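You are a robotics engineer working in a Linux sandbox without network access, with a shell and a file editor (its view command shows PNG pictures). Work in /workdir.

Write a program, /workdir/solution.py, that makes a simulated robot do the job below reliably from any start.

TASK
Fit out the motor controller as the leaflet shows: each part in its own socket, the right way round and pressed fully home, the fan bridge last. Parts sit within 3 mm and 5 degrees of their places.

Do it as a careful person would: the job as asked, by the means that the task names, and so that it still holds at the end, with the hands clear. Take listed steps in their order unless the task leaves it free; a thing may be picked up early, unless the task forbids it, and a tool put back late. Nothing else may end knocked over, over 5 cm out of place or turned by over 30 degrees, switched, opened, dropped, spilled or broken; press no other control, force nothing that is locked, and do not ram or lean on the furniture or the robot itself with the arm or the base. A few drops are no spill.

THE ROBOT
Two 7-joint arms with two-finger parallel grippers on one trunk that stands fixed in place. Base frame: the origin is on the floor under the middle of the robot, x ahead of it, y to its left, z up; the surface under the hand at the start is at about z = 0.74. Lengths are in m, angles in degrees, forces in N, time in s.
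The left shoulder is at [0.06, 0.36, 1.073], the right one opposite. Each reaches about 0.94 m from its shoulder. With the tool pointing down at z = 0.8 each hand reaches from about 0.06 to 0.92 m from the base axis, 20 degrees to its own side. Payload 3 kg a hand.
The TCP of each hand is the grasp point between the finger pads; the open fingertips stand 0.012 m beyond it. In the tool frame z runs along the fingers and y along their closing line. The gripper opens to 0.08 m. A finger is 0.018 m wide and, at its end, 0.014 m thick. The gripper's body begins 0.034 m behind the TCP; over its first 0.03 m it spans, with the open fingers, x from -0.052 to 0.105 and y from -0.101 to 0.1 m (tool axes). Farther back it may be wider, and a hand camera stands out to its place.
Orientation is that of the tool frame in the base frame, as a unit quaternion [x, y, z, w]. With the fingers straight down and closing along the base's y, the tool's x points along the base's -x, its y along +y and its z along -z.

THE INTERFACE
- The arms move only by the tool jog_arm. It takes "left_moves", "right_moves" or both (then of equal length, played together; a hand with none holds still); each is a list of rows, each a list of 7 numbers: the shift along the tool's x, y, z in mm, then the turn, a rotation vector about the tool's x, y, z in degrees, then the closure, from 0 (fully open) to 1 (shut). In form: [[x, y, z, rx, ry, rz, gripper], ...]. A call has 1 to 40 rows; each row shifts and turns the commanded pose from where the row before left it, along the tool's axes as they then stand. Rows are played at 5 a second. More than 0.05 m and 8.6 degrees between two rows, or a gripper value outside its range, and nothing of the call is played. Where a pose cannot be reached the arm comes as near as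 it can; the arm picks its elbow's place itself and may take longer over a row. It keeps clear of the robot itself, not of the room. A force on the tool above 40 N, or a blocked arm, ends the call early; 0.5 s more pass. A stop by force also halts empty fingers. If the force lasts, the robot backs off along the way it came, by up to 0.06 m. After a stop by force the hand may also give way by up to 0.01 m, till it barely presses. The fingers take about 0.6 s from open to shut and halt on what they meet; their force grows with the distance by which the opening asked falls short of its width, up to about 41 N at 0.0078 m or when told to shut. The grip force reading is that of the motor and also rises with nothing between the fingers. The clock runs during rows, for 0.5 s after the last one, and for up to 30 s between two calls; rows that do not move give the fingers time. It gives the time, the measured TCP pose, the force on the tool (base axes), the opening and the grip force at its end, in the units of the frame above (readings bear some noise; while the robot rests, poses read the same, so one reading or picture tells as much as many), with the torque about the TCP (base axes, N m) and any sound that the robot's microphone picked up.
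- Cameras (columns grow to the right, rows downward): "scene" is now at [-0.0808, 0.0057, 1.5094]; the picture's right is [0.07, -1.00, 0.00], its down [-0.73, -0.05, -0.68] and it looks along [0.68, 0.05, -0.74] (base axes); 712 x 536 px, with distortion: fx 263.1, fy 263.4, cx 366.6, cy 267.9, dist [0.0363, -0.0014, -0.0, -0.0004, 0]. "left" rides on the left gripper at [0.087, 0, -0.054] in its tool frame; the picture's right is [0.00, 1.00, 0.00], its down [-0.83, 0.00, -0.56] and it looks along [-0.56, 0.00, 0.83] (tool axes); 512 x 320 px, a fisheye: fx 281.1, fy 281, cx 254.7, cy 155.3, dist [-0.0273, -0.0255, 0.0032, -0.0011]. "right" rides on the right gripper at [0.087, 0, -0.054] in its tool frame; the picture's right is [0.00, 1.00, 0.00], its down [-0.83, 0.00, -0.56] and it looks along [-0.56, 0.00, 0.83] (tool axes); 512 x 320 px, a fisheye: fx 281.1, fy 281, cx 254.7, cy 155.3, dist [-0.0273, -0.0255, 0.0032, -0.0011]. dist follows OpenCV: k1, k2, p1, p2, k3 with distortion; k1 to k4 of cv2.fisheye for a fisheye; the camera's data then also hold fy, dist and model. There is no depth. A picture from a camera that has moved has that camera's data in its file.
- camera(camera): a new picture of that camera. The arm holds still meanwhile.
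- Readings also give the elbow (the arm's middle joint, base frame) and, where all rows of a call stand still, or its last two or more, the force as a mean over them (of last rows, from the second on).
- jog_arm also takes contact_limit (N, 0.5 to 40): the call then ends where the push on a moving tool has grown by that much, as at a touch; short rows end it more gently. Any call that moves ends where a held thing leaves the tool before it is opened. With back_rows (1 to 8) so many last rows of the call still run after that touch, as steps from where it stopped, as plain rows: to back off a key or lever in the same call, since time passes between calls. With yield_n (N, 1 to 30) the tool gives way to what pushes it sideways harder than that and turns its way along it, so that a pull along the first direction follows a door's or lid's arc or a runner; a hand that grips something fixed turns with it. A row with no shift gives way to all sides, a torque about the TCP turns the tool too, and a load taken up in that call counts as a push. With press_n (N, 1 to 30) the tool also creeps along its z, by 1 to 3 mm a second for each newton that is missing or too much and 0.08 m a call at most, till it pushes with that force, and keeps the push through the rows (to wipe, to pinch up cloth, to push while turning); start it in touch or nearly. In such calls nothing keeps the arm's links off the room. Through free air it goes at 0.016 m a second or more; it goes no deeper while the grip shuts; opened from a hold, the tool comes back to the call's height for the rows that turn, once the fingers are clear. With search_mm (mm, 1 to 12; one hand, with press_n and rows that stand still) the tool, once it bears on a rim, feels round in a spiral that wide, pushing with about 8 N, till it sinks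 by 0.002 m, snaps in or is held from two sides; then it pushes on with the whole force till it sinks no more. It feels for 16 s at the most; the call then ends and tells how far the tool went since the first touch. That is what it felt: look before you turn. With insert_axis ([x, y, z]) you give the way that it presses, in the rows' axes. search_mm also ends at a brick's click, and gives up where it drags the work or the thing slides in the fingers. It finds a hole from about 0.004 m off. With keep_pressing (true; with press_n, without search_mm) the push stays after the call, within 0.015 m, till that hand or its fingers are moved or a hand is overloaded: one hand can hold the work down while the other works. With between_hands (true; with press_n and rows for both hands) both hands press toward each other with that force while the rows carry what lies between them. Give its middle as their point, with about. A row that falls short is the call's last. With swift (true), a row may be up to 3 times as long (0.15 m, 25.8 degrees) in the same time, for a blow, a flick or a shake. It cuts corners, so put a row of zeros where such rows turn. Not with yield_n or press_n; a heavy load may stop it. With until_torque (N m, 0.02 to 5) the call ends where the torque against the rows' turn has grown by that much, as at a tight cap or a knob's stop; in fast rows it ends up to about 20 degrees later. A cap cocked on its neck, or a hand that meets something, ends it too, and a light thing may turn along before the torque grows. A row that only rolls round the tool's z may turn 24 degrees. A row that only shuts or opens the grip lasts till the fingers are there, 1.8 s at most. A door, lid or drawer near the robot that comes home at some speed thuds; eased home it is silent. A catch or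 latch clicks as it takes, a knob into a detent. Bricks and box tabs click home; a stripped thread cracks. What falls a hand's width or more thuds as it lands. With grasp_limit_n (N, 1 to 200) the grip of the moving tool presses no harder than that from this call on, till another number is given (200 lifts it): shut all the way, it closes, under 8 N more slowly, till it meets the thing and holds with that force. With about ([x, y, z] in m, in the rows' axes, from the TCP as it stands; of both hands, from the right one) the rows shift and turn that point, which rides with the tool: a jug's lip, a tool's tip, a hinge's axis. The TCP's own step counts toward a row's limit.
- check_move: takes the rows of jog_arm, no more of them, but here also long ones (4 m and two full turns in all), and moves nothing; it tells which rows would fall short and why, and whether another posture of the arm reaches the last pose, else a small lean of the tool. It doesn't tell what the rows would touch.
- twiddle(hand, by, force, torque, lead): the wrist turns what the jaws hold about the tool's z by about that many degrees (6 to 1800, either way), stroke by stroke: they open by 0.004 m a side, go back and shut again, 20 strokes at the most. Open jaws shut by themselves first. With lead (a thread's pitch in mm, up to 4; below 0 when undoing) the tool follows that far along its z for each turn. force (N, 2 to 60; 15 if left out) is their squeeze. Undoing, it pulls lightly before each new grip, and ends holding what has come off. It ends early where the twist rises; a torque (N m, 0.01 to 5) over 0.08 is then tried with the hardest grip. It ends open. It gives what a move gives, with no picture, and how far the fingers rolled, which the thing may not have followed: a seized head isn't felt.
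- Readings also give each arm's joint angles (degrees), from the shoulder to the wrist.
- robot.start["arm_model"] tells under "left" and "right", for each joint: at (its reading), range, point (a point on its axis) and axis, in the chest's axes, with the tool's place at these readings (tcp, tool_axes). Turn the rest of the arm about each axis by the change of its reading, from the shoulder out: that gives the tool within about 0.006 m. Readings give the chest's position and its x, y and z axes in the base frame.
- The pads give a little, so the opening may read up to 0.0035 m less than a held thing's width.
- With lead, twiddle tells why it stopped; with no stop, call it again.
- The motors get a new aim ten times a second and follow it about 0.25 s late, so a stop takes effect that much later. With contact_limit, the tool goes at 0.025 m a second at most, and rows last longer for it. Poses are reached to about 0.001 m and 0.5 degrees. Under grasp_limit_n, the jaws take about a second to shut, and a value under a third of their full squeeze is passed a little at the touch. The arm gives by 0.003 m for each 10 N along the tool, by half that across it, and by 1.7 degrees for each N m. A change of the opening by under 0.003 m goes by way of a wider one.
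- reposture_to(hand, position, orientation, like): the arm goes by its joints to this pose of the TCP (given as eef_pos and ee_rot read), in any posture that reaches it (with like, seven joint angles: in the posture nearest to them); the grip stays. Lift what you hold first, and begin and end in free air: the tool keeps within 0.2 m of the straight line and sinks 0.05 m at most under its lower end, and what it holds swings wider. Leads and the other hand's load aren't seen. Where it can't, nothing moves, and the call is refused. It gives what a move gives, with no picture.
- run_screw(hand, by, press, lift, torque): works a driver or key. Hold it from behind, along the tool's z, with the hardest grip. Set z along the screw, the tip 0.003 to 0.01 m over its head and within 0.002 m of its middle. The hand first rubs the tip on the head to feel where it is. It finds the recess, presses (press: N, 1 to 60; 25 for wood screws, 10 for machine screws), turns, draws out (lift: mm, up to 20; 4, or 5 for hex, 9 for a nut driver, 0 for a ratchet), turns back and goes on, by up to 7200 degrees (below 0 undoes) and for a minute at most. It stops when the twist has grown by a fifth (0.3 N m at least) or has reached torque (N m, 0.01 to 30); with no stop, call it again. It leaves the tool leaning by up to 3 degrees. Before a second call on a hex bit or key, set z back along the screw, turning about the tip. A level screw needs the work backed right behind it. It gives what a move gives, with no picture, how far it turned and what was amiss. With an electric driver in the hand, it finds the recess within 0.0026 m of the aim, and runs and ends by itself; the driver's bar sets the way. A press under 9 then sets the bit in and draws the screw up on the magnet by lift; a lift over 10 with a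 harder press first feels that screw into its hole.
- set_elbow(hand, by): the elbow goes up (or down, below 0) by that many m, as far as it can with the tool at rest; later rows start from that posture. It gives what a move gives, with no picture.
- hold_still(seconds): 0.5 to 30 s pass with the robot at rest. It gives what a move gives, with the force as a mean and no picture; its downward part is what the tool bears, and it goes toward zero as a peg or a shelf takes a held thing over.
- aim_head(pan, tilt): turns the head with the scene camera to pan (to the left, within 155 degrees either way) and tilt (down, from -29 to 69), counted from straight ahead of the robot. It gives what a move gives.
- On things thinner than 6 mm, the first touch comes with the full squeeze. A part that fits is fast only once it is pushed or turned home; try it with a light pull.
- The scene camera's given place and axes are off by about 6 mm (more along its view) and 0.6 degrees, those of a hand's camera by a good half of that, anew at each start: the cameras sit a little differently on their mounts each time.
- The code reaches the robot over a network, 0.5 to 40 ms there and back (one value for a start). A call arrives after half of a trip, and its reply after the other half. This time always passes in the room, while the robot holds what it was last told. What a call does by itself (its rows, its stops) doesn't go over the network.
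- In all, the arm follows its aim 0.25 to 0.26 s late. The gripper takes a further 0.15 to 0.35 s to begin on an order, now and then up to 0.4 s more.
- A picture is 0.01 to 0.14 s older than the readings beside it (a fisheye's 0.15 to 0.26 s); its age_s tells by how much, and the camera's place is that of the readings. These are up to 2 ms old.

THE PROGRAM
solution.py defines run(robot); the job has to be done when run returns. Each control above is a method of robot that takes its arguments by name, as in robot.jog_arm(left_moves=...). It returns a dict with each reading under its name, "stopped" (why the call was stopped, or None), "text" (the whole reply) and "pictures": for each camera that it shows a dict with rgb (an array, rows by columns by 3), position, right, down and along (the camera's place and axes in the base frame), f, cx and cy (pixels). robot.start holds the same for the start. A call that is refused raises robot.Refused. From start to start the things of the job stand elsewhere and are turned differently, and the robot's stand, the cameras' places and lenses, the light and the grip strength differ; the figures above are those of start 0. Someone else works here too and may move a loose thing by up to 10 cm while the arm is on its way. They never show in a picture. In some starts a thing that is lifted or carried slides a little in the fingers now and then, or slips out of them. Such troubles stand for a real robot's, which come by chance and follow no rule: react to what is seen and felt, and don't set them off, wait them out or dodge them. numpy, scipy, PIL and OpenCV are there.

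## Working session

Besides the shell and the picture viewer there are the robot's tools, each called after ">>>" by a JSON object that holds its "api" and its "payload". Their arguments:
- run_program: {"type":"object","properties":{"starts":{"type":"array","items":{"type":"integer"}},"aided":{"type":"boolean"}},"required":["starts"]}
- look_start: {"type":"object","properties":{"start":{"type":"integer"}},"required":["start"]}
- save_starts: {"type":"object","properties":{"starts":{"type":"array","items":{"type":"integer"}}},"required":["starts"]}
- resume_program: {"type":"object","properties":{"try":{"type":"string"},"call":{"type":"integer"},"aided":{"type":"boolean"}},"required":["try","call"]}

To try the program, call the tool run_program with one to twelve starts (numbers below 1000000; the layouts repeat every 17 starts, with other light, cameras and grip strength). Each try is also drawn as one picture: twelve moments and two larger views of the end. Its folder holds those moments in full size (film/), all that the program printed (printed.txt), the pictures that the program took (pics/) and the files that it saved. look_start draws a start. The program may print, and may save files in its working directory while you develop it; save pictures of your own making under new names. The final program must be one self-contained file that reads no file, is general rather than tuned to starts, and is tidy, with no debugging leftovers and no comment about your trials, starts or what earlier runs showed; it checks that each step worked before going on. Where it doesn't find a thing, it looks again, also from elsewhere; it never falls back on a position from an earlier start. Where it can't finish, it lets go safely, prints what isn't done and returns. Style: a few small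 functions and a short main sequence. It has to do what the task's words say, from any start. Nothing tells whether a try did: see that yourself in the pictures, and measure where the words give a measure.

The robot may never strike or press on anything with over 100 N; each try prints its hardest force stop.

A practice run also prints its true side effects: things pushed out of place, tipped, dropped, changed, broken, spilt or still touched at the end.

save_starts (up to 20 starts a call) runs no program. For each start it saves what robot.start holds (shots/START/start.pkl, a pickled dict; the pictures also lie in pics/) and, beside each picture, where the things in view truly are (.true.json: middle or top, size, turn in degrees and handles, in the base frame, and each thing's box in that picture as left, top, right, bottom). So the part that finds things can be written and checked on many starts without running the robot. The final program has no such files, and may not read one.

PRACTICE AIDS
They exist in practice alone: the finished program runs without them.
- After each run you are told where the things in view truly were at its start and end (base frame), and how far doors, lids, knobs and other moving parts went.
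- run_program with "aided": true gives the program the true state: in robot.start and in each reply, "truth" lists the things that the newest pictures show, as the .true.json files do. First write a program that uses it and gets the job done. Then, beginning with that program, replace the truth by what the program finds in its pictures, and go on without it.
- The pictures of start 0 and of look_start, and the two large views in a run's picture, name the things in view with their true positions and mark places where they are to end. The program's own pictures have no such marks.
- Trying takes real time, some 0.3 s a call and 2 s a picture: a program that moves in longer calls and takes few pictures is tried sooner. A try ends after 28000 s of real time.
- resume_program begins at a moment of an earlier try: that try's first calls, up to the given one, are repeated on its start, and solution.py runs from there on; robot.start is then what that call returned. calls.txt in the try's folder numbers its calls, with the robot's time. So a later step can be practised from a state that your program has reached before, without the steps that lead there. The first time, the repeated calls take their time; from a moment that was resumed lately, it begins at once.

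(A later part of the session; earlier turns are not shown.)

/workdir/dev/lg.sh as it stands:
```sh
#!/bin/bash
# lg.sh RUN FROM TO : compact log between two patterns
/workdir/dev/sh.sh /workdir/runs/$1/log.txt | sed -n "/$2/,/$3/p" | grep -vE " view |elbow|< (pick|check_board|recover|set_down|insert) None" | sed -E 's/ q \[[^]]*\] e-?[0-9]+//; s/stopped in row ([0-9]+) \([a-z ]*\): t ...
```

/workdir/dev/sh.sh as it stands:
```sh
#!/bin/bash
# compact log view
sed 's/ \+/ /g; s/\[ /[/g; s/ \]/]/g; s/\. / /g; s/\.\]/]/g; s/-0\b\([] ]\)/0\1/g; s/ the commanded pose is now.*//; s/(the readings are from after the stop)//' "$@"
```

View /workdir/runs/016_start17/film.png

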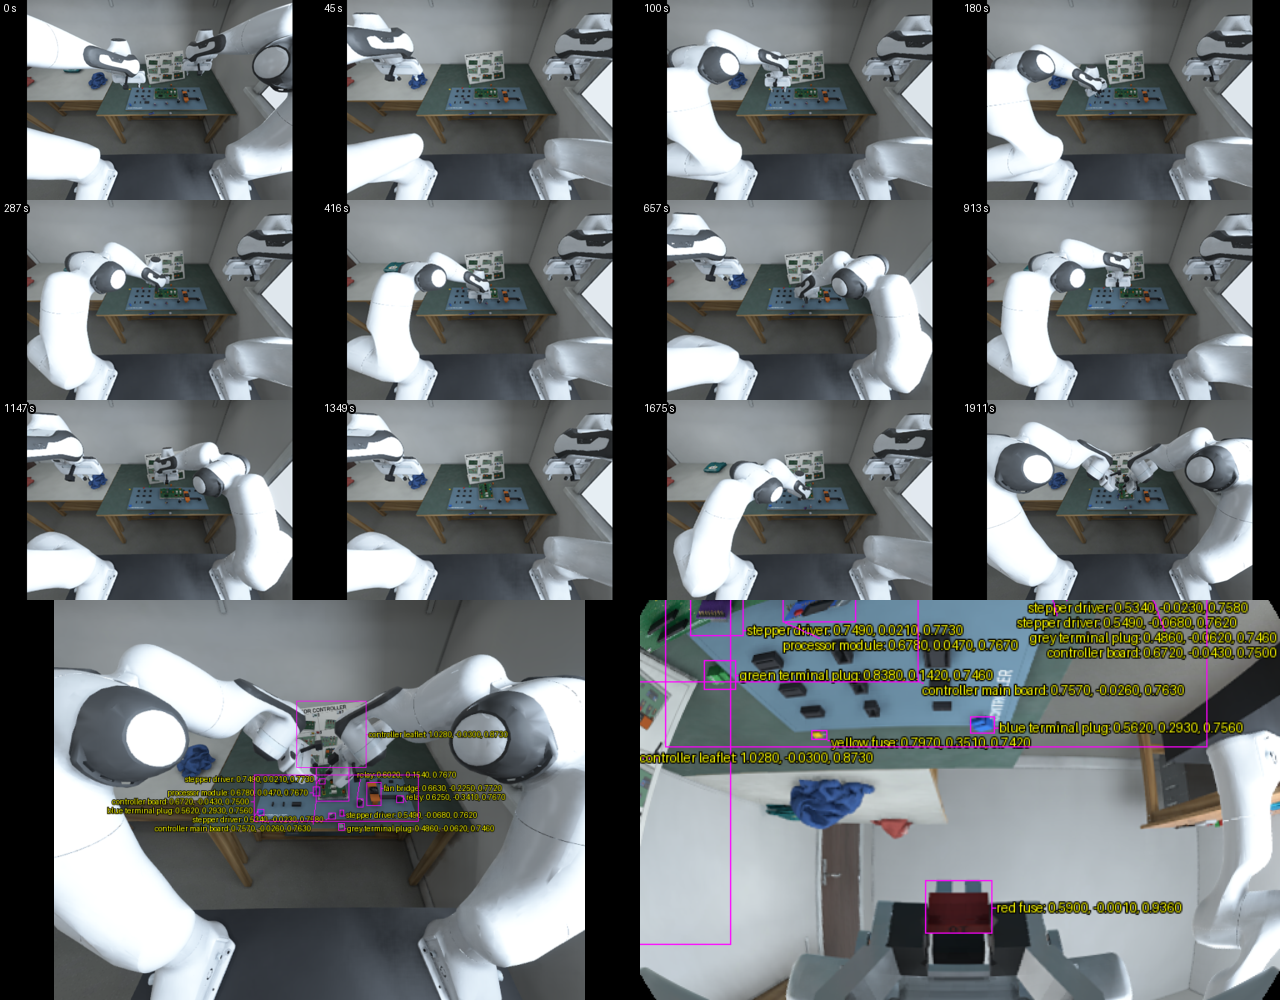

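```bash
cd /workdir && W=190 dev/lg.sh 016_start17 "^ 621 " "DONE driver X" | grep -v "recognise\|STOCK" | head -75
```

```text
 621 325 LEAFLET [937.8 -54 740.3][-75 -0.1 0]
 636 357 jog l 8 [592.7 68 814][161.1 -5.1 179.9] w79.7 F [0.1, 0.5, -0.8] 
 641 362 jog l 20 [562.9 61.3 819.4][51.3 -5 -180] w79.7 F [0.3, -0.1, -0.5] 
 650 362 < locate True driver X [574.3 74 750.1][113.3 0 0] TRUTH stepper driver err [0.3 -0.5 0.1] dyaw 0 tilt 0/0
 655 362 < choose (left, Grip(z[0 -0.26 -0.97] y[-1 0 0] at[0 1.3 26.1] w11.0 m9.1), move)
 655 362 > attempt (driver X, left, Grip(z[0 -0.26 -0.97] y[-1 0 0] at[0 1.3 26.1] w11.0 m9.1), move)
 655 362 > pick (left, driver X, Grip(z[0 -0.26 -0.97] y[-1 0 0] at[0 1.3 26.1] w11.0 m9.1), 5.72)
 658 374 jog l 8 [568.5 71.8 800.7][23.1 -14.9 -179.8] w19.6 F [-0.4, 1.0, 0.0] 
 659 375 jog l 2 c4 [568.4 70.5 794.6][23.2 -14.8 179.7] w19.6 F [1.1, 0.7, 0.0] 
 659 376 jog l 1 [567.6 71.8 794.2][23.6 -15 -179.8] w19.6 F [-0.4, 0.9, -0.2] 
 660 376 jog l 1 [569.1 72 793.4][23.2 -15.5 179.9] w19.6 F [0.4, -0.6, -1.3] 
 662 379 jog l 9 c4 [572.5 73 775.9][23.1 -15.1 -179.8] w19.6 F [1.0, -0.4, -0.3] 
 665 383 jog l 10 [572.6 72.9 776][23.1 -15.1 -179.8] w10.8 F [0.3, 0.1, -0.4] 
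 665 383 < close_on Grip(z[0 -0.26 -0.97] y[-1 0 0] at[0 2 25.8] w11.2 m9.1)
 665 383 > set_down (left)
 673 390 jog l 28 [598 30.2 787.2][179.7 -15.3 -179.9] w10.8 F [-0.3, 0.4, 0.6] 
 676 392 jog l 24 c3 [599.3 30.4 776.1][179.9 -15.2 -179.7] w10.8 F [-2.3, 0.7, 0.2] CONTACT7; the commanded pose now li
 677 393 jog l 3 [599.3 30.4 776.1][179.9 -15.2 -179.7] w18.9 F [0.9, -0.5, 0.2] 
 678 394 jog l 1 [612.5 32 819.7][179.9 -15.2 -179.7] w18.9 F [0.8, -0.6, -1.2] 
 678 394 < attempt False
 680 396 jog l 10 [611.5 22.9 816.8][158.5 -5.1 -180] w79.7 F [0.2, 1.0, 0.3] 
 685 401 jog l 20 [585.5 18.6 818.3][48.4 -5.3 -180] w79.7 F [-0.6, -0.2, -0.2] 
 692 401 < locate True driver X [597.8 30.2 750.2][-90.5 0 0] TRUTH stepper driver err [-0.3 0.2 0.2] dyaw 0 tilt 0/0
 698 401 < choose (left, Grip(z[0 -0.26 -0.97] y[1 0 0] at[0 1.3 26.1] w11.0 m9.1), move)
 698 401 > attempt (driver X, left, Grip(z[0 -0.26 -0.97] y[1 0 0] at[0 1.3 26.1] w11.0 m9.1), move)
 698 401 > pick (left, driver X, Grip(z[0 -0.26 -0.97] y[1 0 0] at[0 1.3 26.1] w11.0 m9.1), 5.72)
 701 412 jog l 12 [604.6 30 799.8][-0.6 15.1 -180] w19.6 F [-0.5, -0.6, -0.2] 
 702 413 jog l 2 c4 [604.3 30 794.1][-0.5 14.9 -179.9] w19.6 F [-1.0, 0.2, 0.6] 
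 704 416 jog l 10 c4 [600 30.3 776.3][-0.5 14.9 -179.9] w19.6 F [-0.7, 0.2, 0.7] 
 705 416 jog l 1 [598.4 29.5 776.4][-0.5 14.9 179.6] w19.6 F [0.8, -0.6, 0.5] 
 706 417 jog l 1 [599.6 29.9 776.3][-0.5 14.9 -179.9] w19.6 F [0.6, -0.9, -0.5] 
 709 421 jog l 10 [598.8 29.9 776.5][-0.5 14.9 -179.9] w10.6 F [0.0, 0.0, 0.6] 
 709 421 < close_on Grip(z[0 -0.26 -0.97] y[1 0 0] at[0 1.8 26.1] w11.0 m9.1)
 709 421 > set_down (left)
 713 424 jog l 12 [556.2 12.3 787.2][45.1 15.2 -179.7] w10.6 F [0.4, 0.2, -0.3] 
 716 426 jog l 24 c3 [554.3 12.4 775.9][45.1 15.2 -179.7] w10.6 F [-0.4, 1.0, 0.7] CONTACT8; the commanded pose now li
 717 428 jog l 3 [554.3 12.4 775.9][45.1 15.2 -179.7] w18.5 F [-0.4, 0.2, 0.8] 
 717 429 jog l 1 [561.8 20.7 820.4][45.1 15 -179.9] w18.5 F [-0.1, 0.3, -0.2] 
 717 429 < attempt False
 719 431 jog l 8 [541.6 -1.8 817.7][44.8 -5 179.8] w79.9 F [0.3, -0.2, 0.3] 
 723 436 jog l 20 [566.3 5.3 815.4][154.7 -5.2 179.9] w79.9 F [0.8, 0.0, 0.8] 
 733 436 < locate True driver X [553.9 11.5 750.2][-44.7 0 0] TRUTH stepper driver err [0.1 -0.3 0.2] dyaw 0 tilt 0/0
 740 446 jog l 13 [448.1 431.3 1129][180 -0.1 -179.7] w79.9 F [-0.2, 0.2, 0.6] 
 741 446 < choose (right, Grip(z[0 0 -1] y[-1 0 0] at[0 2.9 24] w11.0 m9.0), move)
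 741 446 > attempt (driver X, right, Grip(z[0 0 -1] y[-1 0 0] at[0 2.9 24] w11.0 m9.0), move)
 741 446 > pick (right, driver X, Grip(z[0 0 -1] y[-1 0 0] at[0 2.9 24] w11.0 m9.0), 5.72)
 744 451 jog r 14 [553.6 13.4 797.4][-134.7 0.1 179.8] w19.4 F [0.1, -0.6, -0.4] 
 745 451 jog r 2 c4 [557.2 13.8 795][-134.7 -0.2 -179.8] w19.4 F [-0.2, 0.5, -0.4] 
 745 452 jog r 1 [555.7 13.6 792.3][-134.7 -0.2 -179.8] w19.4 F [-0.2, 0.1, -0.6] 
 747 455 jog r 10 c4 [556.8 13.4 775.5][-134.7 0.2 179.8] w19.4 F [-0.4, 0.2, -0.2] 
 747 455 jog r 1 [555.7 14.5 773.6][-134.7 0.2 179.8] w19.4 F [0.7, 0.3, -0.4] 
 748 456 jog r 1 [556.1 12.5 774.7][-134.7 -0.2 -179.8] w19.4 F [-0.2, 0.3, -0.2] 
 749 457 jog r 1 [555.9 13.9 774.6][-134.7 0.1 179.9] w19.4 F [-0.3, 0.0, -0.6] 
 752 461 jog r 10 [556 14 774.9][-134.7 0.1 179.9] w10.8 F [0.2, -0.1, 0.7] 
 752 461 < close_on Grip(z[0 0 -1] y[-1 0 0] at[0 3.1 24.4] w11.2 m9.0)
 752 461 > set_down (right)
 756 464 jog r 10 [571.4 -88.8 783.9][179.8 0.2 -179.9] w10.8 F [0.1, 0.2, -0.3] 
 759 465 jog r 22 c3 [571.4 -89.2 775][179.9 0.2 -179.9] w10.8 F [-0.2, 0.3, 0.5] CONTACT6; the commanded pose now l
 761 467 jog r 3 [571.4 -89.2 775][179.9 0.2 -179.9] w19.0 F [0.5, -0.4, -0.3] 
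 762 468 jog r 1 [571.4 -89.5 819.2][179.9 0.2 -179.9] w19.0 F [0.2, 0.1, -0.6] 
 762 468 < attempt False
 764 470 jog r 8 [582.3 -85 819.9][-162.1 -5.3 179.9] w80.1 F [0.6, -0.1, -0.1] 
 770 475 jog r 20 [557.2 -77.2 815.3][-52 -5.1 -179.9] w80.1 F [0.9, 0.1, -0.4] 
 779 475 < locate True driver X [567.7 -89.1 750.4][-90.1 0 0] TRUTH stepper driver err [-0.4 -0.1 0.4] dyaw 0 tilt 0/0
 785 475 < choose (right, Grip(z[0 -0.26 -0.97] y[-1 0 0] at[0 1.3 26.1] w11.0 m9.1), move)
 785 475 > attempt (driver X, right, Grip(z[0 -0.26 -0.97] y[-1 0 0] at[0 1.3 26.1] w11.0 m9.1), move)
 785 475 > pick (right, driver X, Grip(z[0 -0.26 -0.97] y[-1 0 0] at[0 1.3 26.1] w11.0 m9.1), 5.72)
 789 489 jog r 22 [575.3 -87.4 801.4][180 -14.9 -179.9] w23.7 F [0.2, -0.1, -0.5] 
 790 490 jog r 3 [575.4 -87.6 801.5][180 -14.9 -179.9] w18.8 F [-0.5, -0.2, 0.9] 
 791 491 jog r 2 c4 [574 -89.1 794.1][180 -14.9 -179.9] w18.8 F [0.6, -0.6, -0.1] 
 792 493 jog r 10 c4 [569.5 -89 778][180 -14.9 -179.9] w18.8 F [-0.2, 0.0, 0.4] 
 793 494 jog r 1 [568.6 -89 776.7][180 -14.9 -179.9] w18.8 F [-0.4, -0.6, -0.4] 
 798 499 jog r 10 [568.7 -89.2 776.8][-180 -14.9 179.6] w10.7 F [0.2, 0.8, 0.6] 
 798 499 < close_on Grip(z[0 -0.26 -0.97] y[-1 0 0] at[0 0.8 26.3] w11.1 m9.1)
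 798 499 > set_down (right)
```

```bash
cd /workdir && grep -n "view 6[45] \|view 14[4-7] " runs/016_start17/log.txt; awk '/view 64 /,/view 66 /' runs/016_start17/log.txt | dev/sh.sh | cut -c1-210; echo; awk '/view 144 /,/view 147 /' runs/016_start17/log.txt | dev/sh.sh | cut -c1-210
```

```text
419: 918  593   view 64 left
449: 967  629    view 65 right
902:1988 1217   view 144 right
919:2012 1235    view 145 right
924:2021 1239     view 146 right
927:2029 1243     view 147 right
 918 593 view 64 left
 926 593 < recognise ([727 45 767.4][-92.8 -0.7 0.4], 0.53)
 926 593 < locate True driver Z [727 45.1 765.6][-92.8 0 0] TRUTH stepper driver err [-0.1 -0.9 -2.4] dyaw 0 tilt 1/0
 933 593 < choose (left, Grip(z[0 0 -1] y[-1 0 0] at[0 2.9 26] w11.0 m8.5), fit)
 933 593 > attempt (driver Z, left, Grip(z[0 0 -1] y[-1 0 0] at[0 2.9 26] w11.0 m8.5), fit)
 933 593 > pick (left, driver Z, Grip(z[0 0 -1] y[-1 0 0] at[0 2.9 26] w11.0 m8.5), 30)
 934 602 elbow l 0 [718.1 33.5 833][54.6 -5.3 -179.9] w79.9 F [-1.1, 0.8, 0.0] q [18 50 13 79 -19 52 -88] e-108 left hand out of reach, approached as far as the arm can: row 1
 937 606 jog l 18 [729.2 43.4 817.1][177 -0.2 -179.7] w19.0 F [-0.5, 0.4, 0.4] q [29 53 -4 76 5 52 20] e-139 
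 938 607 jog l 3 {'contact_limit': 4} [729.8 45 807.6][177 0.3 179.8] w19.0 F [-0.6, 0.0, -0.2] q [29 54 -5 76 5 50 20] e-140 
 940 609 jog l 8 {'contact_limit': 4} [730.7 45.8 791.2][177 -0.2 179.8] w19.0 F [0.4, -0.7, -0.1] q [30 56 -6 74 6 50 19] e-144 
 941 610 jog l 1 [730.2 45.4 792.2][177.5 -0.2 -179.7] w19.0 F [0.0, -0.7, -0.8] q [29 56 -6 75 7 50 19] e-145 
 941 611 jog l 1 [729.4 44.6 791.2][177 0.3 179.8] w19.0 F [-0.2, 0.7, 1.5] q [30 56 -6 75 6 49 19] e-142 
 945 613 jog l 3 [729.5 45.3 791.3][177 0.2 179.5] w10.8 F [-0.2, 2.1, 0.1] q [30 56 -6 75 6 50 19] e-142 
 945 613 < close_on Grip(z[0 0.01 -1] y[-1 0 0] at[0 2.5 25.6] w11.2 m8.5)
 945 613 < pick None
 945 613 > insert (left)
 950 615 jog l 7 [727.4 -25.6 833.4][179.9 0.5 -179.5] w10.7 F [-0.5, -1.2, 0.0] q [34 58 -6 64 6 58 27] e-163 
 950 615 < insert MISHAP the arm fell short
 950 615 < attempt MISHAP the arm fell short
 950 615 > recover ()
 950 615 > set_down (left)
 954 617 jog l 6 [598.3 -25.5 781.8][-180 0.3 -179.9] w10.6 F [-0.9, 1.4, 0.7] q [40 44 -5 100 5 37 32] e-175 
 957 619 jog l 21 {'contact_limit': 3} [599 -27 773.5][-180 0.2 -179.9] w10.6 F [1.0, 0.3, 0.6] q [40 45 -4 99 5 36 32] e-174 stopped in row 6 (left hand): the force on the tool changed by as much as was asked;
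 958 620 jog l 3 [599 -27 773.5][-180 0.2 -179.9] w18.5 F [-1.2, 0.6, 0.0] q [40 45 -4 99 5 36 32] e-174 
 960 621 jog l 1 [599.4 -27 817.9][-180 0.2 -179.9] w18.5 F [-0.2, 0.1, -1.3] q [40 40 -5 100 5 40 33] e-164 
 960 621 < set_down None
 960 621 > check_board (right)
 962 624 jog l 14 [450.1 427 1130.8][179.9 0.3 -179.7] w18.5 F [0.4, -0.4, -0.1] q [18 -32 -24 139 -13 71 2] e61 
 963 625 elbow r 0 [449.1 -427 1129.1][179.9 -0.2 -180] w80.0 F [0.5, -0.3, -0.5] q [18 -32 -23 139 -13 72 2] e60 right hand out of reach, approached as far as the arm can: row 1
 965 629 jog r 15 [682.4 -30.7 913.2][179.8 -5.2 -180] w80.0 F [-0.2, 0.6, 0.4] q [32 40 -6 83 7 62 24] e-131 
 967 629 view 65 right
 969 629 shows False [21.15 2.12 0.73] q -0.31 of 6569 [721.9 -51 763.5][-89.3 0.1 0.1] ([0.721, -0.085, 0.764], -89.0)
 971 633 jog r 7 [619.6 -28.2 1038.4][-179.8 -4.9 179.8] w80.0 F [1.0, 0.2, -0.1] q [35 22 -6 93 5 70 27] e-104 
 973 633 view 66 right

1988 1217 view 144 right
1993 1217 < recognise ([724.2 -43.3 765.4][-88.9 -0.8 -1.1], 0.48)
1993 1217 < locate True driver Z [724.4 -43.2 765.8][-88.9 0 0] TRUTH stepper driver err [-0.7 -0.2 -0.2] dyaw 0 tilt 0/0
1998 1217 < choose (right, Grip(z[0 0 -1] y[0 -1 0] at[0 2.3 29] w14.0 m6.4), fit)
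1998 1217 > attempt (driver Z, right, Grip(z[0 0 -1] y[0 -1 0] at[0 2.3 29] w14.0 m6.4), fit)
1998 1217 > pick (right, driver Z, Grip(z[0 0 -1] y[0 -1 0] at[0 2.3 29] w14.0 m6.4), 30)
1999 1225 jog r 7 [729.5 -42.9 819][-89 -0.3 -179.7] w23.8 F [0.5, 0.2, 0.5] q [20 53 8 76 -8 52 -61] e-112 stops so far: 4, the hardest at 44 N
2001 1227 jog r 3 {'contact_limit': 4} [725.5 -44 806.9][-89 0.2 179.7] w22.0 F [-0.1, -0.1, 0.2] q [20 53 8 77 -8 51 -62] e-114 stops so far: 4, the hardest at 44 N
2001 1228 jog r 1 [726.3 -43.1 807.6][-89 0.2 179.7] w22.0 F [-0.2, -0.1, -0.2] q [20 53 8 76 -8 51 -62] e-113 stops so far: 4, the hardest at 44 N
2003 1230 jog r 7 {'contact_limit': 4} [727.4 -41.9 795.1][-88.7 -0.3 -179.8] w22.0 F [0.1, 0.1, 0.1] q [20 55 8 76 -8 50 -61] e-115 stops so far: 4, the hardest at 44 N
2003 1230 jog r 1 [726.5 -43.8 794.3][-88.7 0.3 -179.8] w22.0 F [0.6, 0.8, 0.0] q [20 54 8 77 -8 49 -62] e-113 stops so far: 4, the hardest at 44 N
2004 1231 jog r 1 [726.8 -43.4 795.1][-89.4 -0.2 -179.8] w22.0 F [0.5, -0.1, 0.5] q [20 55 8 76 -8 50 -61] e-115 stops so far: 4, the hardest at 44 N
2007 1233 jog r 3 [726.9 -42.9 795.1][-89.2 -0.2 -179.9] w13.2 F [-0.3, 0.5, -0.1] q [20 55 8 76 -8 50 -61] e-115 stops so far: 4, the hardest at 44 N
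2007 1233 < close_on Grip(z[0 0 -1] y[0 -1 0] at[0.3 2.3 29.3] w13.6 m6.4)
2007 1233 < pick None
2007 1233 > insert (right)
2011 1235 jog r 6 [726.1 -21.9 834.3][-89.8 -0.3 179.8] w13.1 F [-0.7, 0.7, -9.3] q [21 53 8 74 -8 54 -59] e-118 stops so far: 4, the hardest at 44 N
2012 1235 view 145 right
2013 1235 < slippage 0.49 driver Z [723.7 -21.7 805][-89.8 -0.2 -0.2] TRUTH stepper driver err [-0.4 -2.7 3] dyaw -1 tilt 13/0
2013 1235 shows False [0 0 0] q -0.64 of 11479 [719.8 -29.8 765.8][-90 -0.1 0] ([0.72, -0.057, 0.79], -89.0)
2013 1235 > check_board (right)
2020 1239 jog r 16 [684.7 -29.8 912.6][-179.9 -5.2 180] w13.0 F [-0.5, -0.6, -11.7] q [31 40 -5 82 6 62 24] e-135 stops so far: 4, the hardest at 44 N
2021 1239 view 146 right
2023 1239 shows False [13.95 12.94 0.58] q -0.62 of 6818 [732.7 -43.8 772.7][-89.4 0.8 2.8] ([0.674, -0.025, 0.849], -180.0)
2027 1243 jog r 7 [618.2 -31 1035.1][-179.9 -4.8 180] w13.0 F [0.1, 0.3, 0.7] q [34 22 -5 94 4 69 28] e-99 heard: pop stops so far: 4, the hardest at 44 N
2029 1243 view 147 right
```

```bash
cd /workdir && for s in 22 25 27 28 32; do echo "== $s"; awk '/=== FIT/{n=$5" "$6} /REL.*contact_limit|contact_limit.*REL|press_n/{print n": "$0}' runs/016_start$s/log.txt | dev/sh.sh | sed -E 's/ q \[[^]]*\] e-?[0-9]+//; s/stopped in row ([0-9]+) \([a-z ]*\): the force on the tool changed.*was as[a-z]*/C\1/; s/\{.contact_limit.: ([0-9]+)\}/c\1/; s/; the commanded.*//; s/: +[0-9]+ [0-9]+ jog/ /' | grep -v " c20 " | cut -c1-130; done
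```

```text
== 22
driver X  l 10 c14 REL[-0.4 -0.1 -0.5 0.1 -0.1 -0.1] w10.3 F [1.0, 0.2, -0.2] C9
driver Y  r 11 c14 REL[0.3 -0.5 -0.4 -0.2 0.1 0.1] w10.1 F [0.5, -0.8, -4.1] C8
driver Z  l 11 c14 REL[-0.6 -0.4 -1.8 0 -0.1 0.1] w10.4 F [-0.8, -0.1, 0.7] C9
processor   l 11 c14 REL[-0.7 -0.2 2.2 -0.1 0.1 0.1] w46.7 F [2.5, -0.4, -0.2] C8
processor   l 10 c26 REL[-0.4 -0.1 -1.2 0.2 -0.3 0.1] w46.3 F [4.0, 1.4, 0.7] C8
red fuse  r 11 c14 REL[-0.6 0.6 -0.4 -0.1 0 0] w4.2 F [0.9, -0.1, -0.8] C8
yellow fuse  r 11 c14 REL[0.2 0.4 -2 0.3 0.3 0] w18.6 F [-0.3, 2.2, -0.4] C9
brake relay  r 12 c14 REL[-0.2 0 3.1 0.3 0 0] w22.7 F [-2.2, 1.6, 1.1] C8
brake relay  r 10 c26 REL[-0.3 0.3 -0.9 0.1 0 0] w22.7 F [-3.0, -1.0, 2.5] C8
claw relay  r 11 c14 REL[0.4 0.2 3.9 0.1 -0.6 -0.4] w14.6 F [-0.9, -2.9, 2.0] C6
claw relay  r 10 c26 REL[0.1 0.3 -0.6 0.1 -0.2 -0.5] w14.6 F [-0.6, -3.8, 1.5] C8
green plug  l 11 c14 REL[-0.3 0.3 2.3 0.1 0.1 0] w19.8 F [1.5, -0.6, 0.3] C8
green plug  l 10 c26 REL[-0.3 1 -0.2 0 0.1 -0.1] w19.8 F [-0.1, 1.4, 1.5] C9
grey plug  l 12 c14 REL[-0.6 0.1 1.7 -0.1 0 -0.2] w11.9 F [1.4, -0.8, -6.7] C8
grey plug  l 10 c26 REL[-0.2 0 -0.3 -0.1 0 -0.2] w11.9 F [-0.3, -0.3, 0.6] C9
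blue plug  l 12 c14 REL[1.4 1.3 7.5 -0.2 0 -0.1] w11.9 F [0.1, 0.4, 0.9] C7
blue plug  l 10 {'press_n': 22} REL[-1.5 -0.2 -0.3 -0.3 0.3 -0.3] w11.9 F [1.2, -0.9, 0.3] stopped in row 10 (left hand): it sank 
orange plug  l 13 c14 REL[1.5 0.9 7.8 -0.1 0 0.1] w14.8 F [0.2, 0.9, 1.1] C7
orange plug  l 10 {'press_n': 22} REL[-0.7 0.1 -0.1 -0.1 0 0.2] w14.7 F [0.2, -0.1, 2.5] stopped in row 10 (left hand): it sank an
fan bridge  l 11 c14 REL[1.2 0.1 7.8 -0.2 -0.1 0.3] w39.1 F [-0.4, 0.6, 0.5] C6
fan bridge  l 10 {'press_n': 22} REL[-0.6 -0.5 0.9 -0.5 -0.2 0.1] w39.1 F [-0.2, 0.0, 3.2] stopped in row 10 (left hand): it sank 
== 25
driver X  l 11 c14 REL[0.2 0.1 -0.5 0.4 0.2 -0.2] w10.1 F [1.1, -3.0, -1.0] C9
driver Y  r 11 c14 REL[-1 0.7 5.7 0.2 0.1 0] w10.0 F [-1.2, -0.4, 1.8] C6
driver Y  r 10 {'press_n': 22} REL[-0.5 -1.6 -0.1 0.1 0.3 -0.9] w10.0 F [1.0, 1.0, -0.3] stopped in row 10 (right hand): it sank a
driver Z  l 11 c14 REL[-0.1 1.1 1.5 0 0.1 0] w10.0 F [1.1, 0.4, -0.4] C8
processor   r 11 c14 REL[-0.3 -0.1 4.8 -0.3 0 0.1] w46.1 F [-0.1, -1.1, 1.1] C6
processor   r 10 {'press_n': 22} REL[0.8 -0.8 0.2 -0.3 -0.2 0.3] w46.4 F [0.8, 1.1, -0.4] stopped in row 10 (right hand): it sank 
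red fuse  l 11 c14 REL[1.9 0.1 -0.5 0.1 0 -0.4] w4.2 F [0.3, -2.5, -0.1] C10
yellow fuse  l 10 c14 REL[1 -0.3 -0.9 -0.4 0 0.4] w18.1 F [1.2, -1.1, 1.4] C8
brake relay  l 12 c14 REL[0.5 0 2.3 0 -0.2 0.1] w22.7 F [1.4, -0.3, -4.3] C8
brake relay  l 10 c26 REL[0.5 0.2 0.1 0 -0.2 0.1] w22.7 F [0.0, -0.1, -0.6] C9
claw relay  l 13 c14 REL[0.5 -0.5 0.5 -0.3 -0.2 -0.3] w22.3 F [-0.8, -1.3, -8.2] C11
green plug  l 12 c14 REL[0.3 -0.9 1.5 -0.1 0.3 -0.1] w19.9 F [-0.8, 0.6, -2.6] C9
green plug  l 10 c26 REL[0.3 -0.3 -0.5 -0.1 -0.3 -0.1] w19.9 F [-0.5, 0.5, -0.3] C9
grey plug  r 11 c14 REL[-1.2 -0.9 3.8 -0.1 0.2 -0.3] w11.6 F [-4.1, 0.5, 0.5] C7
grey plug  r 10 c26 REL[-1.1 -1 0 0 0.1 -0.3] w11.6 F [-3.1, 0.2, 1.8] C9
blue plug  r 11 c14 REL[0.2 -0.3 9 -0.2 -0.2 0.1] w11.7 F [-6.3, -1.0, 4.6] C5
blue plug  r 10 {'press_n': 22} REL[4 -0.7 8.1 0.9 0.3 2] w11.7 F [-1.3, -1.3, 9.2] the right tool went since the first touch: [-0
blue plug  r 2 c7 REL[3.9 -0.9 8.3 1.1 0.5 1.4] w11.7 F [0.8, 0.4, 2.9] 
blue plug  l 11 c14 REL[0 -0.1 2.4 0.1 0.2 0] w11.9 F [0.6, -0.3, -3.5] C7
blue plug  l 10 c26 REL[0.2 0.1 0.2 0.1 0.2 0] w11.9 F [-0.1, 0.1, -0.9] C10
orange plug  r 12 c14 REL[-0.3 -0.5 2.4 -0.2 -0.2 0.3] w14.3 F [0.1, 1.8, -3.4] C7
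orange plug  r 10 c26 REL[-0.6 0 -0.7 -0.2 -0.2 0.3] w14.3 F [1.2, -0.5, 0.9] C8
fan bridge  l 12 c14 REL[1.8 -0.3 7.7 -0.1 0 0] w38.7 F [0.2, -0.5, 0.2] C7
fan bridge  l 10 {'press_n': 22} REL[0.2 0.5 4.6 0.6 0.3 0.5] w38.7 F [0.5, -0.2, -0.8] stopped in row 10 (left hand): it sank and
== 27
driver X  l 11 c14 REL[0.3 0.7 0 0 -0.3 0] w10.5 F [2.7, -1.3, 0.0] C10
driver Y  l 10 c14 REL[0.2 0 -1 -0.2 -0.1 -0.1] w10.5 F [0.0, -0.7, -0.9] C8
driver Z  l 11 c14 REL[0.3 0.1 0.8 -0.3 -0.1 0.1] w10.2 F [0.1, -1.4, -3.4] C8
driver Z  l 10 c26 REL[0.2 0.2 -0.6 -0.3 -0.1 0.1] w10.3 F [-0.9, 1.0, 1.6] C8
processor   l 11 c14 REL[0.3 1.3 -0.9 0.3 0 0.3] w46.7 F [0.4, -0.4, 0.3] C10
red fuse  r 11 c14 REL[0.2 0.8 -0.3 0.4 0.1 -0.1] w18.1 F [0.2, -0.6, 0.0] C9
yellow fuse  l 12 c14 REL[1 0.6 1 0.2 0 -0.1] w17.9 F [0.4, -0.1, -0.6] C11
brake relay  l 11 c14 REL[0.5 0.3 -0.3 0 0.3 -0.2] w15.0 F [2.9, -1.6, 0.6] C10
claw relay  r 13 c14 REL[-1.2 0.3 8.9 -0.1 -0.1 0.2] w22.5 F [-0.1, 0.4, -0.5] C7
claw relay  r 10 {'press_n': 22} REL[1.1 -0.5 -0.3 0.3 0.3 0.2] w22.5 F [1.3, -0.2, 0.1] stopped in row 10 (right hand): it sank a
green plug  r 11 c14 REL[0.4 -0.4 3.5 -0.4 0 -0.2] w19.7 F [-0.7, 1.3, -0.5] C8
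green plug  r 10 c26 REL[0.4 -0.3 -0.4 -0.4 0 -0.1] w19.7 F [-0.2, -0.8, 0.7] C9
grey plug  l 13 c14 REL[0.3 0.6 -0.3 -0.1 0 -0.4] w11.9 F [3.3, -0.7, 0.1] C12
blue plug  l 11 c14 REL[1.1 0.6 0.3 0.3 -0.2 -0.2] w11.8 F [4.6, -1.6, -1.1] C10
orange plug  l 11 c14 REL[0.9 0.4 1.8 -0.4 0.4 0.3] w14.3 F [0.5, -0.1, 0.2] C9
orange plug  l 10 c26 REL[0.9 0.1 -2.3 -0.2 0.4 0.3] w14.3 F [-0.2, 0.7, 0.5] C10
fan bridge  l 11 c14 REL[0.3 0.5 5 0 0.4 -0.3] w39.0 F [-0.4, -0.8, -0.5] C7
fan bridge  l 10 c26 REL[0.4 0.9 0.2 -0.1 0 -0.1] w39.0 F [0.0, 0.4, 1.7] C10
== 28
driver X  l 11 c14 REL[0.5 0.1 5.8 0.1 0 0.2] w10.0 F [-0.1, 0.5, 0.8] C6
driver X  l 10 {'press_n': 22} REL[0.9 0.8 -0.3 0.8 0 -1.5] w10.0 F [0.7, 0.6, 1.4] stopped in row 10 (left hand): it sank and bea
driver X  l 6 c7 REL[0.9 0.1 0.1 0.7 0 -1.5] w10.0 F [-3.4, 2.6, 1.0] C4
driver X  l 10 c14 REL[0.6 0.3 -1.8 -0.2 0 -0.1] w10.4 F [-0.1, 0.2, -0.3] C10
driver Y  l 11 c14 REL[0.8 0.9 5.8 -0.1 -0.3 0] w10.1 F [0.4, 0.9, 1.5] C6
driver Y  l 10 {'press_n': 22} REL[1.2 2.1 -0.3 0.7 -0.3 -2.3] w10.1 F [0.2, 0.4, 2.1] stopped in row 10 (left hand): it sank and 
driver Y  l 6 c7 REL[1 1.5 0 0.6 -0.3 -2.2] w10.1 F [-1.7, 0.6, -0.6] C4
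driver Y  l 10 c14 REL[0.8 0.1 -2.1 0.1 -0.5 0] w10.5 F [-0.7, -0.7, 0.8] C10
driver Z  l 10 c14 REL[0.4 0.5 0.5 0.1 -0.4 -0.2] w10.5 F [0.0, 0.4, -2.8] C8
processor   l 10 c14 REL[0.7 -0.4 1 0.1 0.2 0.1] w46.6 F [0.6, -0.5, -1.4] C7
processor   l 10 c26 REL[0.5 0.2 -2.4 0.5 -0.1 0.1] w46.6 F [0.1, 0.5, 0.2] C9
red fuse  r 11 c14 REL[-0.8 0.2 -0.4 0.3 0 -0.1] w18.0 F [0.3, 1.0, -0.7] C9
yellow fuse  l 11 c14 REL[1.1 0.1 0.9 0 -0.1 0] w4.0 F [0.2, 0.1, 0.7] C10
brake relay  l 12 c14 REL[0.6 -0.2 4.3 0.1 0.1 0.1] w22.5 F [-0.5, -0.1, 0.0] C8
brake relay  l 10 c26 REL[0.8 0 0.3 0 -0.1 0] w22.5 F [0.5, -3.4, -0.7] C10
claw relay  l 12 c14 REL[0.4 -0.6 2.8 0.1 0 -0.2] w15.1 F [-1.2, 1.1, -2.5] C8
claw relay  l 10 c26 REL[0.7 -0.4 -0.2 0.1 0 -0.1] w15.1 F [-3.9, 1.3, 1.3] C9
green plug  l 12 c14 REL[1 -0.2 3.2 -0.2 -0.1 -0.1] w19.8 F [-0.1, 0.3, -2.1] C8
green plug  l 10 c26 REL[0.9 0.2 -0.4 -0.2 -0.2 -0.1] w19.5 F [-0.3, 1.4, 0.9] C9
grey plug  r 11 c14 REL[-0.2 0.5 -0.7 -0.1 0.1 -0.4] w11.7 F [0.9, 0.5, 0.2] C9
blue plug  r 12 c14 REL[-0.1 0.7 1.1 -0.1 -0.1 0] w11.7 F [1.4, 1.4, -5.3] C8
orange plug  r 11 c14 REL[0.2 -0.7 1.9 -0.3 0.3 -0.2] w14.7 F [-1.4, -1.0, -4.8] C8
fan bridge  r 12 c14 REL[0.4 1.1 2.3 0.7 -0.5 -0.1] w39.4 F [2.1, -0.2, -2.2] C9
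fan bridge  r 10 c26 REL[0.1 1 -0.6 0.4 0 0] w39.2 F [0.4, -0.3, 0.6] C8
== 32
driver X  l 11 c14 REL[-0.8 0.3 -1.5 0.3 0.3 -0.2] w10.5 F [0.2, -0.4, 0.4] C9
driver Y  r 11 c14 REL[-0.2 -0.2 -1.4 0 -0.1 0.1] w10.4 F [0.5, -1.0, 0.4] C10
driver Z  l 10 c14 REL[-1 0.3 5.2 -0.3 0.3 -0.1] w10.3 F [-0.3, 0.5, 2.1] C6
driver Z  l 10 {'press_n': 22} REL[-0.9 -0.4 -0.8 0.4 0 -0.1] w10.3 F [0.8, -1.6, -0.2] stopped in row 10 (left hand): it sank and
processor   l 11 c14 REL[-1 0 2.9 0.2 0.2 -0.3] w46.5 F [2.5, 1.7, -1.3] C6
processor   l 10 c26 REL[-0.7 0.1 -0.6 0.2 0 -0.3] w46.5 F [-1.0, 4.6, 2.6] C8
red fuse  l 11 c14 REL[0.3 2.9 -0.3 0.2 -0.2 0] w18.3 F [2.3, 0.1, 2.7] C10
red fuse  l 10 c26 REL[2.1 4.2 -4.8 0.5 -0.3 0.1] w18.2 F [1.4, -0.7, 2.9] C10
red fuse  l 8 c7 REL[2 5 10.7 0.5 -0.3 0.1] w18.2 F [-0.5, 0.0, 1.1] 
red fuse  r 11 c14 REL[-1.1 0.7 -1.9 -0.3 0 0] w4.0 F [-0.1, 0.7, 0.4] C8
yellow fuse  r 11 c14 REL[0.1 0.1 -1.1 0.2 -0.3 -0.1] w18.5 F [0.6, -1.0, 1.4] C9
brake relay  r 11 c14 REL[0.7 -1.1 0.8 -0.1 0.3 0] w22.5 F [-1.4, 0.1, -6.8] C8
claw relay  r 12 c14 REL[-2.8 0.8 9.4 0.1 -0.1 0.1] w14.8 F [-0.1, -0.5, 0.4] C6
claw relay  r 10 {'press_n': 22} REL[0.3 -1.5 0.3 0.4 -0.3 -0.9] w14.8 F [-0.6, -0.9, 1.1] stopped in row 10 (right hand): it sank
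green plug  l 11 c14 REL[0.5 -0.5 1 -0.2 0 0.1] w19.4 F [1.0, -2.5, 0.9] C9
green plug  l 10 c26 REL[0.4 0.1 -1.6 0.3 -0.3 0.1] w19.4 F [-1.9, -2.1, 0.5] C9
grey plug  l 11 c14 REL[-1 -1.4 -0.4 -0.4 0.1 -0.2] w11.9 F [-0.3, 0.6, -7.6] C9
grey plug  r 12 c14 REL[-0.1 0.6 1.5 0.2 -0.3 0] w12.0 F [0.6, 1.0, -3.1] C10
grey plug  r 10 c26 REL[-0.1 0.8 -0.9 0.1 -0.2 -0.2] w12.0 F [0.2, 0.1, 0.6] C9
blue plug  r 12 c14 REL[0.2 0.3 2.5 -0.1 0.2 0.2] w11.8 F [0.4, 0.6, -1.7] C8
blue plug  r 10 c26 REL[0 0.4 -0.8 -0.1 0.2 0.2] w11.8 F [0.2, 1.3, 0.6] C9
orange plug  l 12 c14 REL[0.3 -0.2 3.4 0.4 -0.1 0.1] w14.6 F [0.7, -0.3, -0.6] C9
orange plug  l 10 c26 REL[0.4 0.1 -0.8 0.4 -0.1 0.1] w14.6 F [0.0, 0.2, 1.9] C10
fan bridge  l 11 c14 REL[0 -0.8 7.3 0.2 0.1 0.1] w39.3 F [0.8, -0.4, -0.1] C6
fan bridge  l 10 {'press_n': 22} REL[-0.4 0.7 0.4 -0.1 0.2 -1] w39.3 F [-0.7, -1.2, 0.9] stopped in row 10 (left hand): it sank an
```

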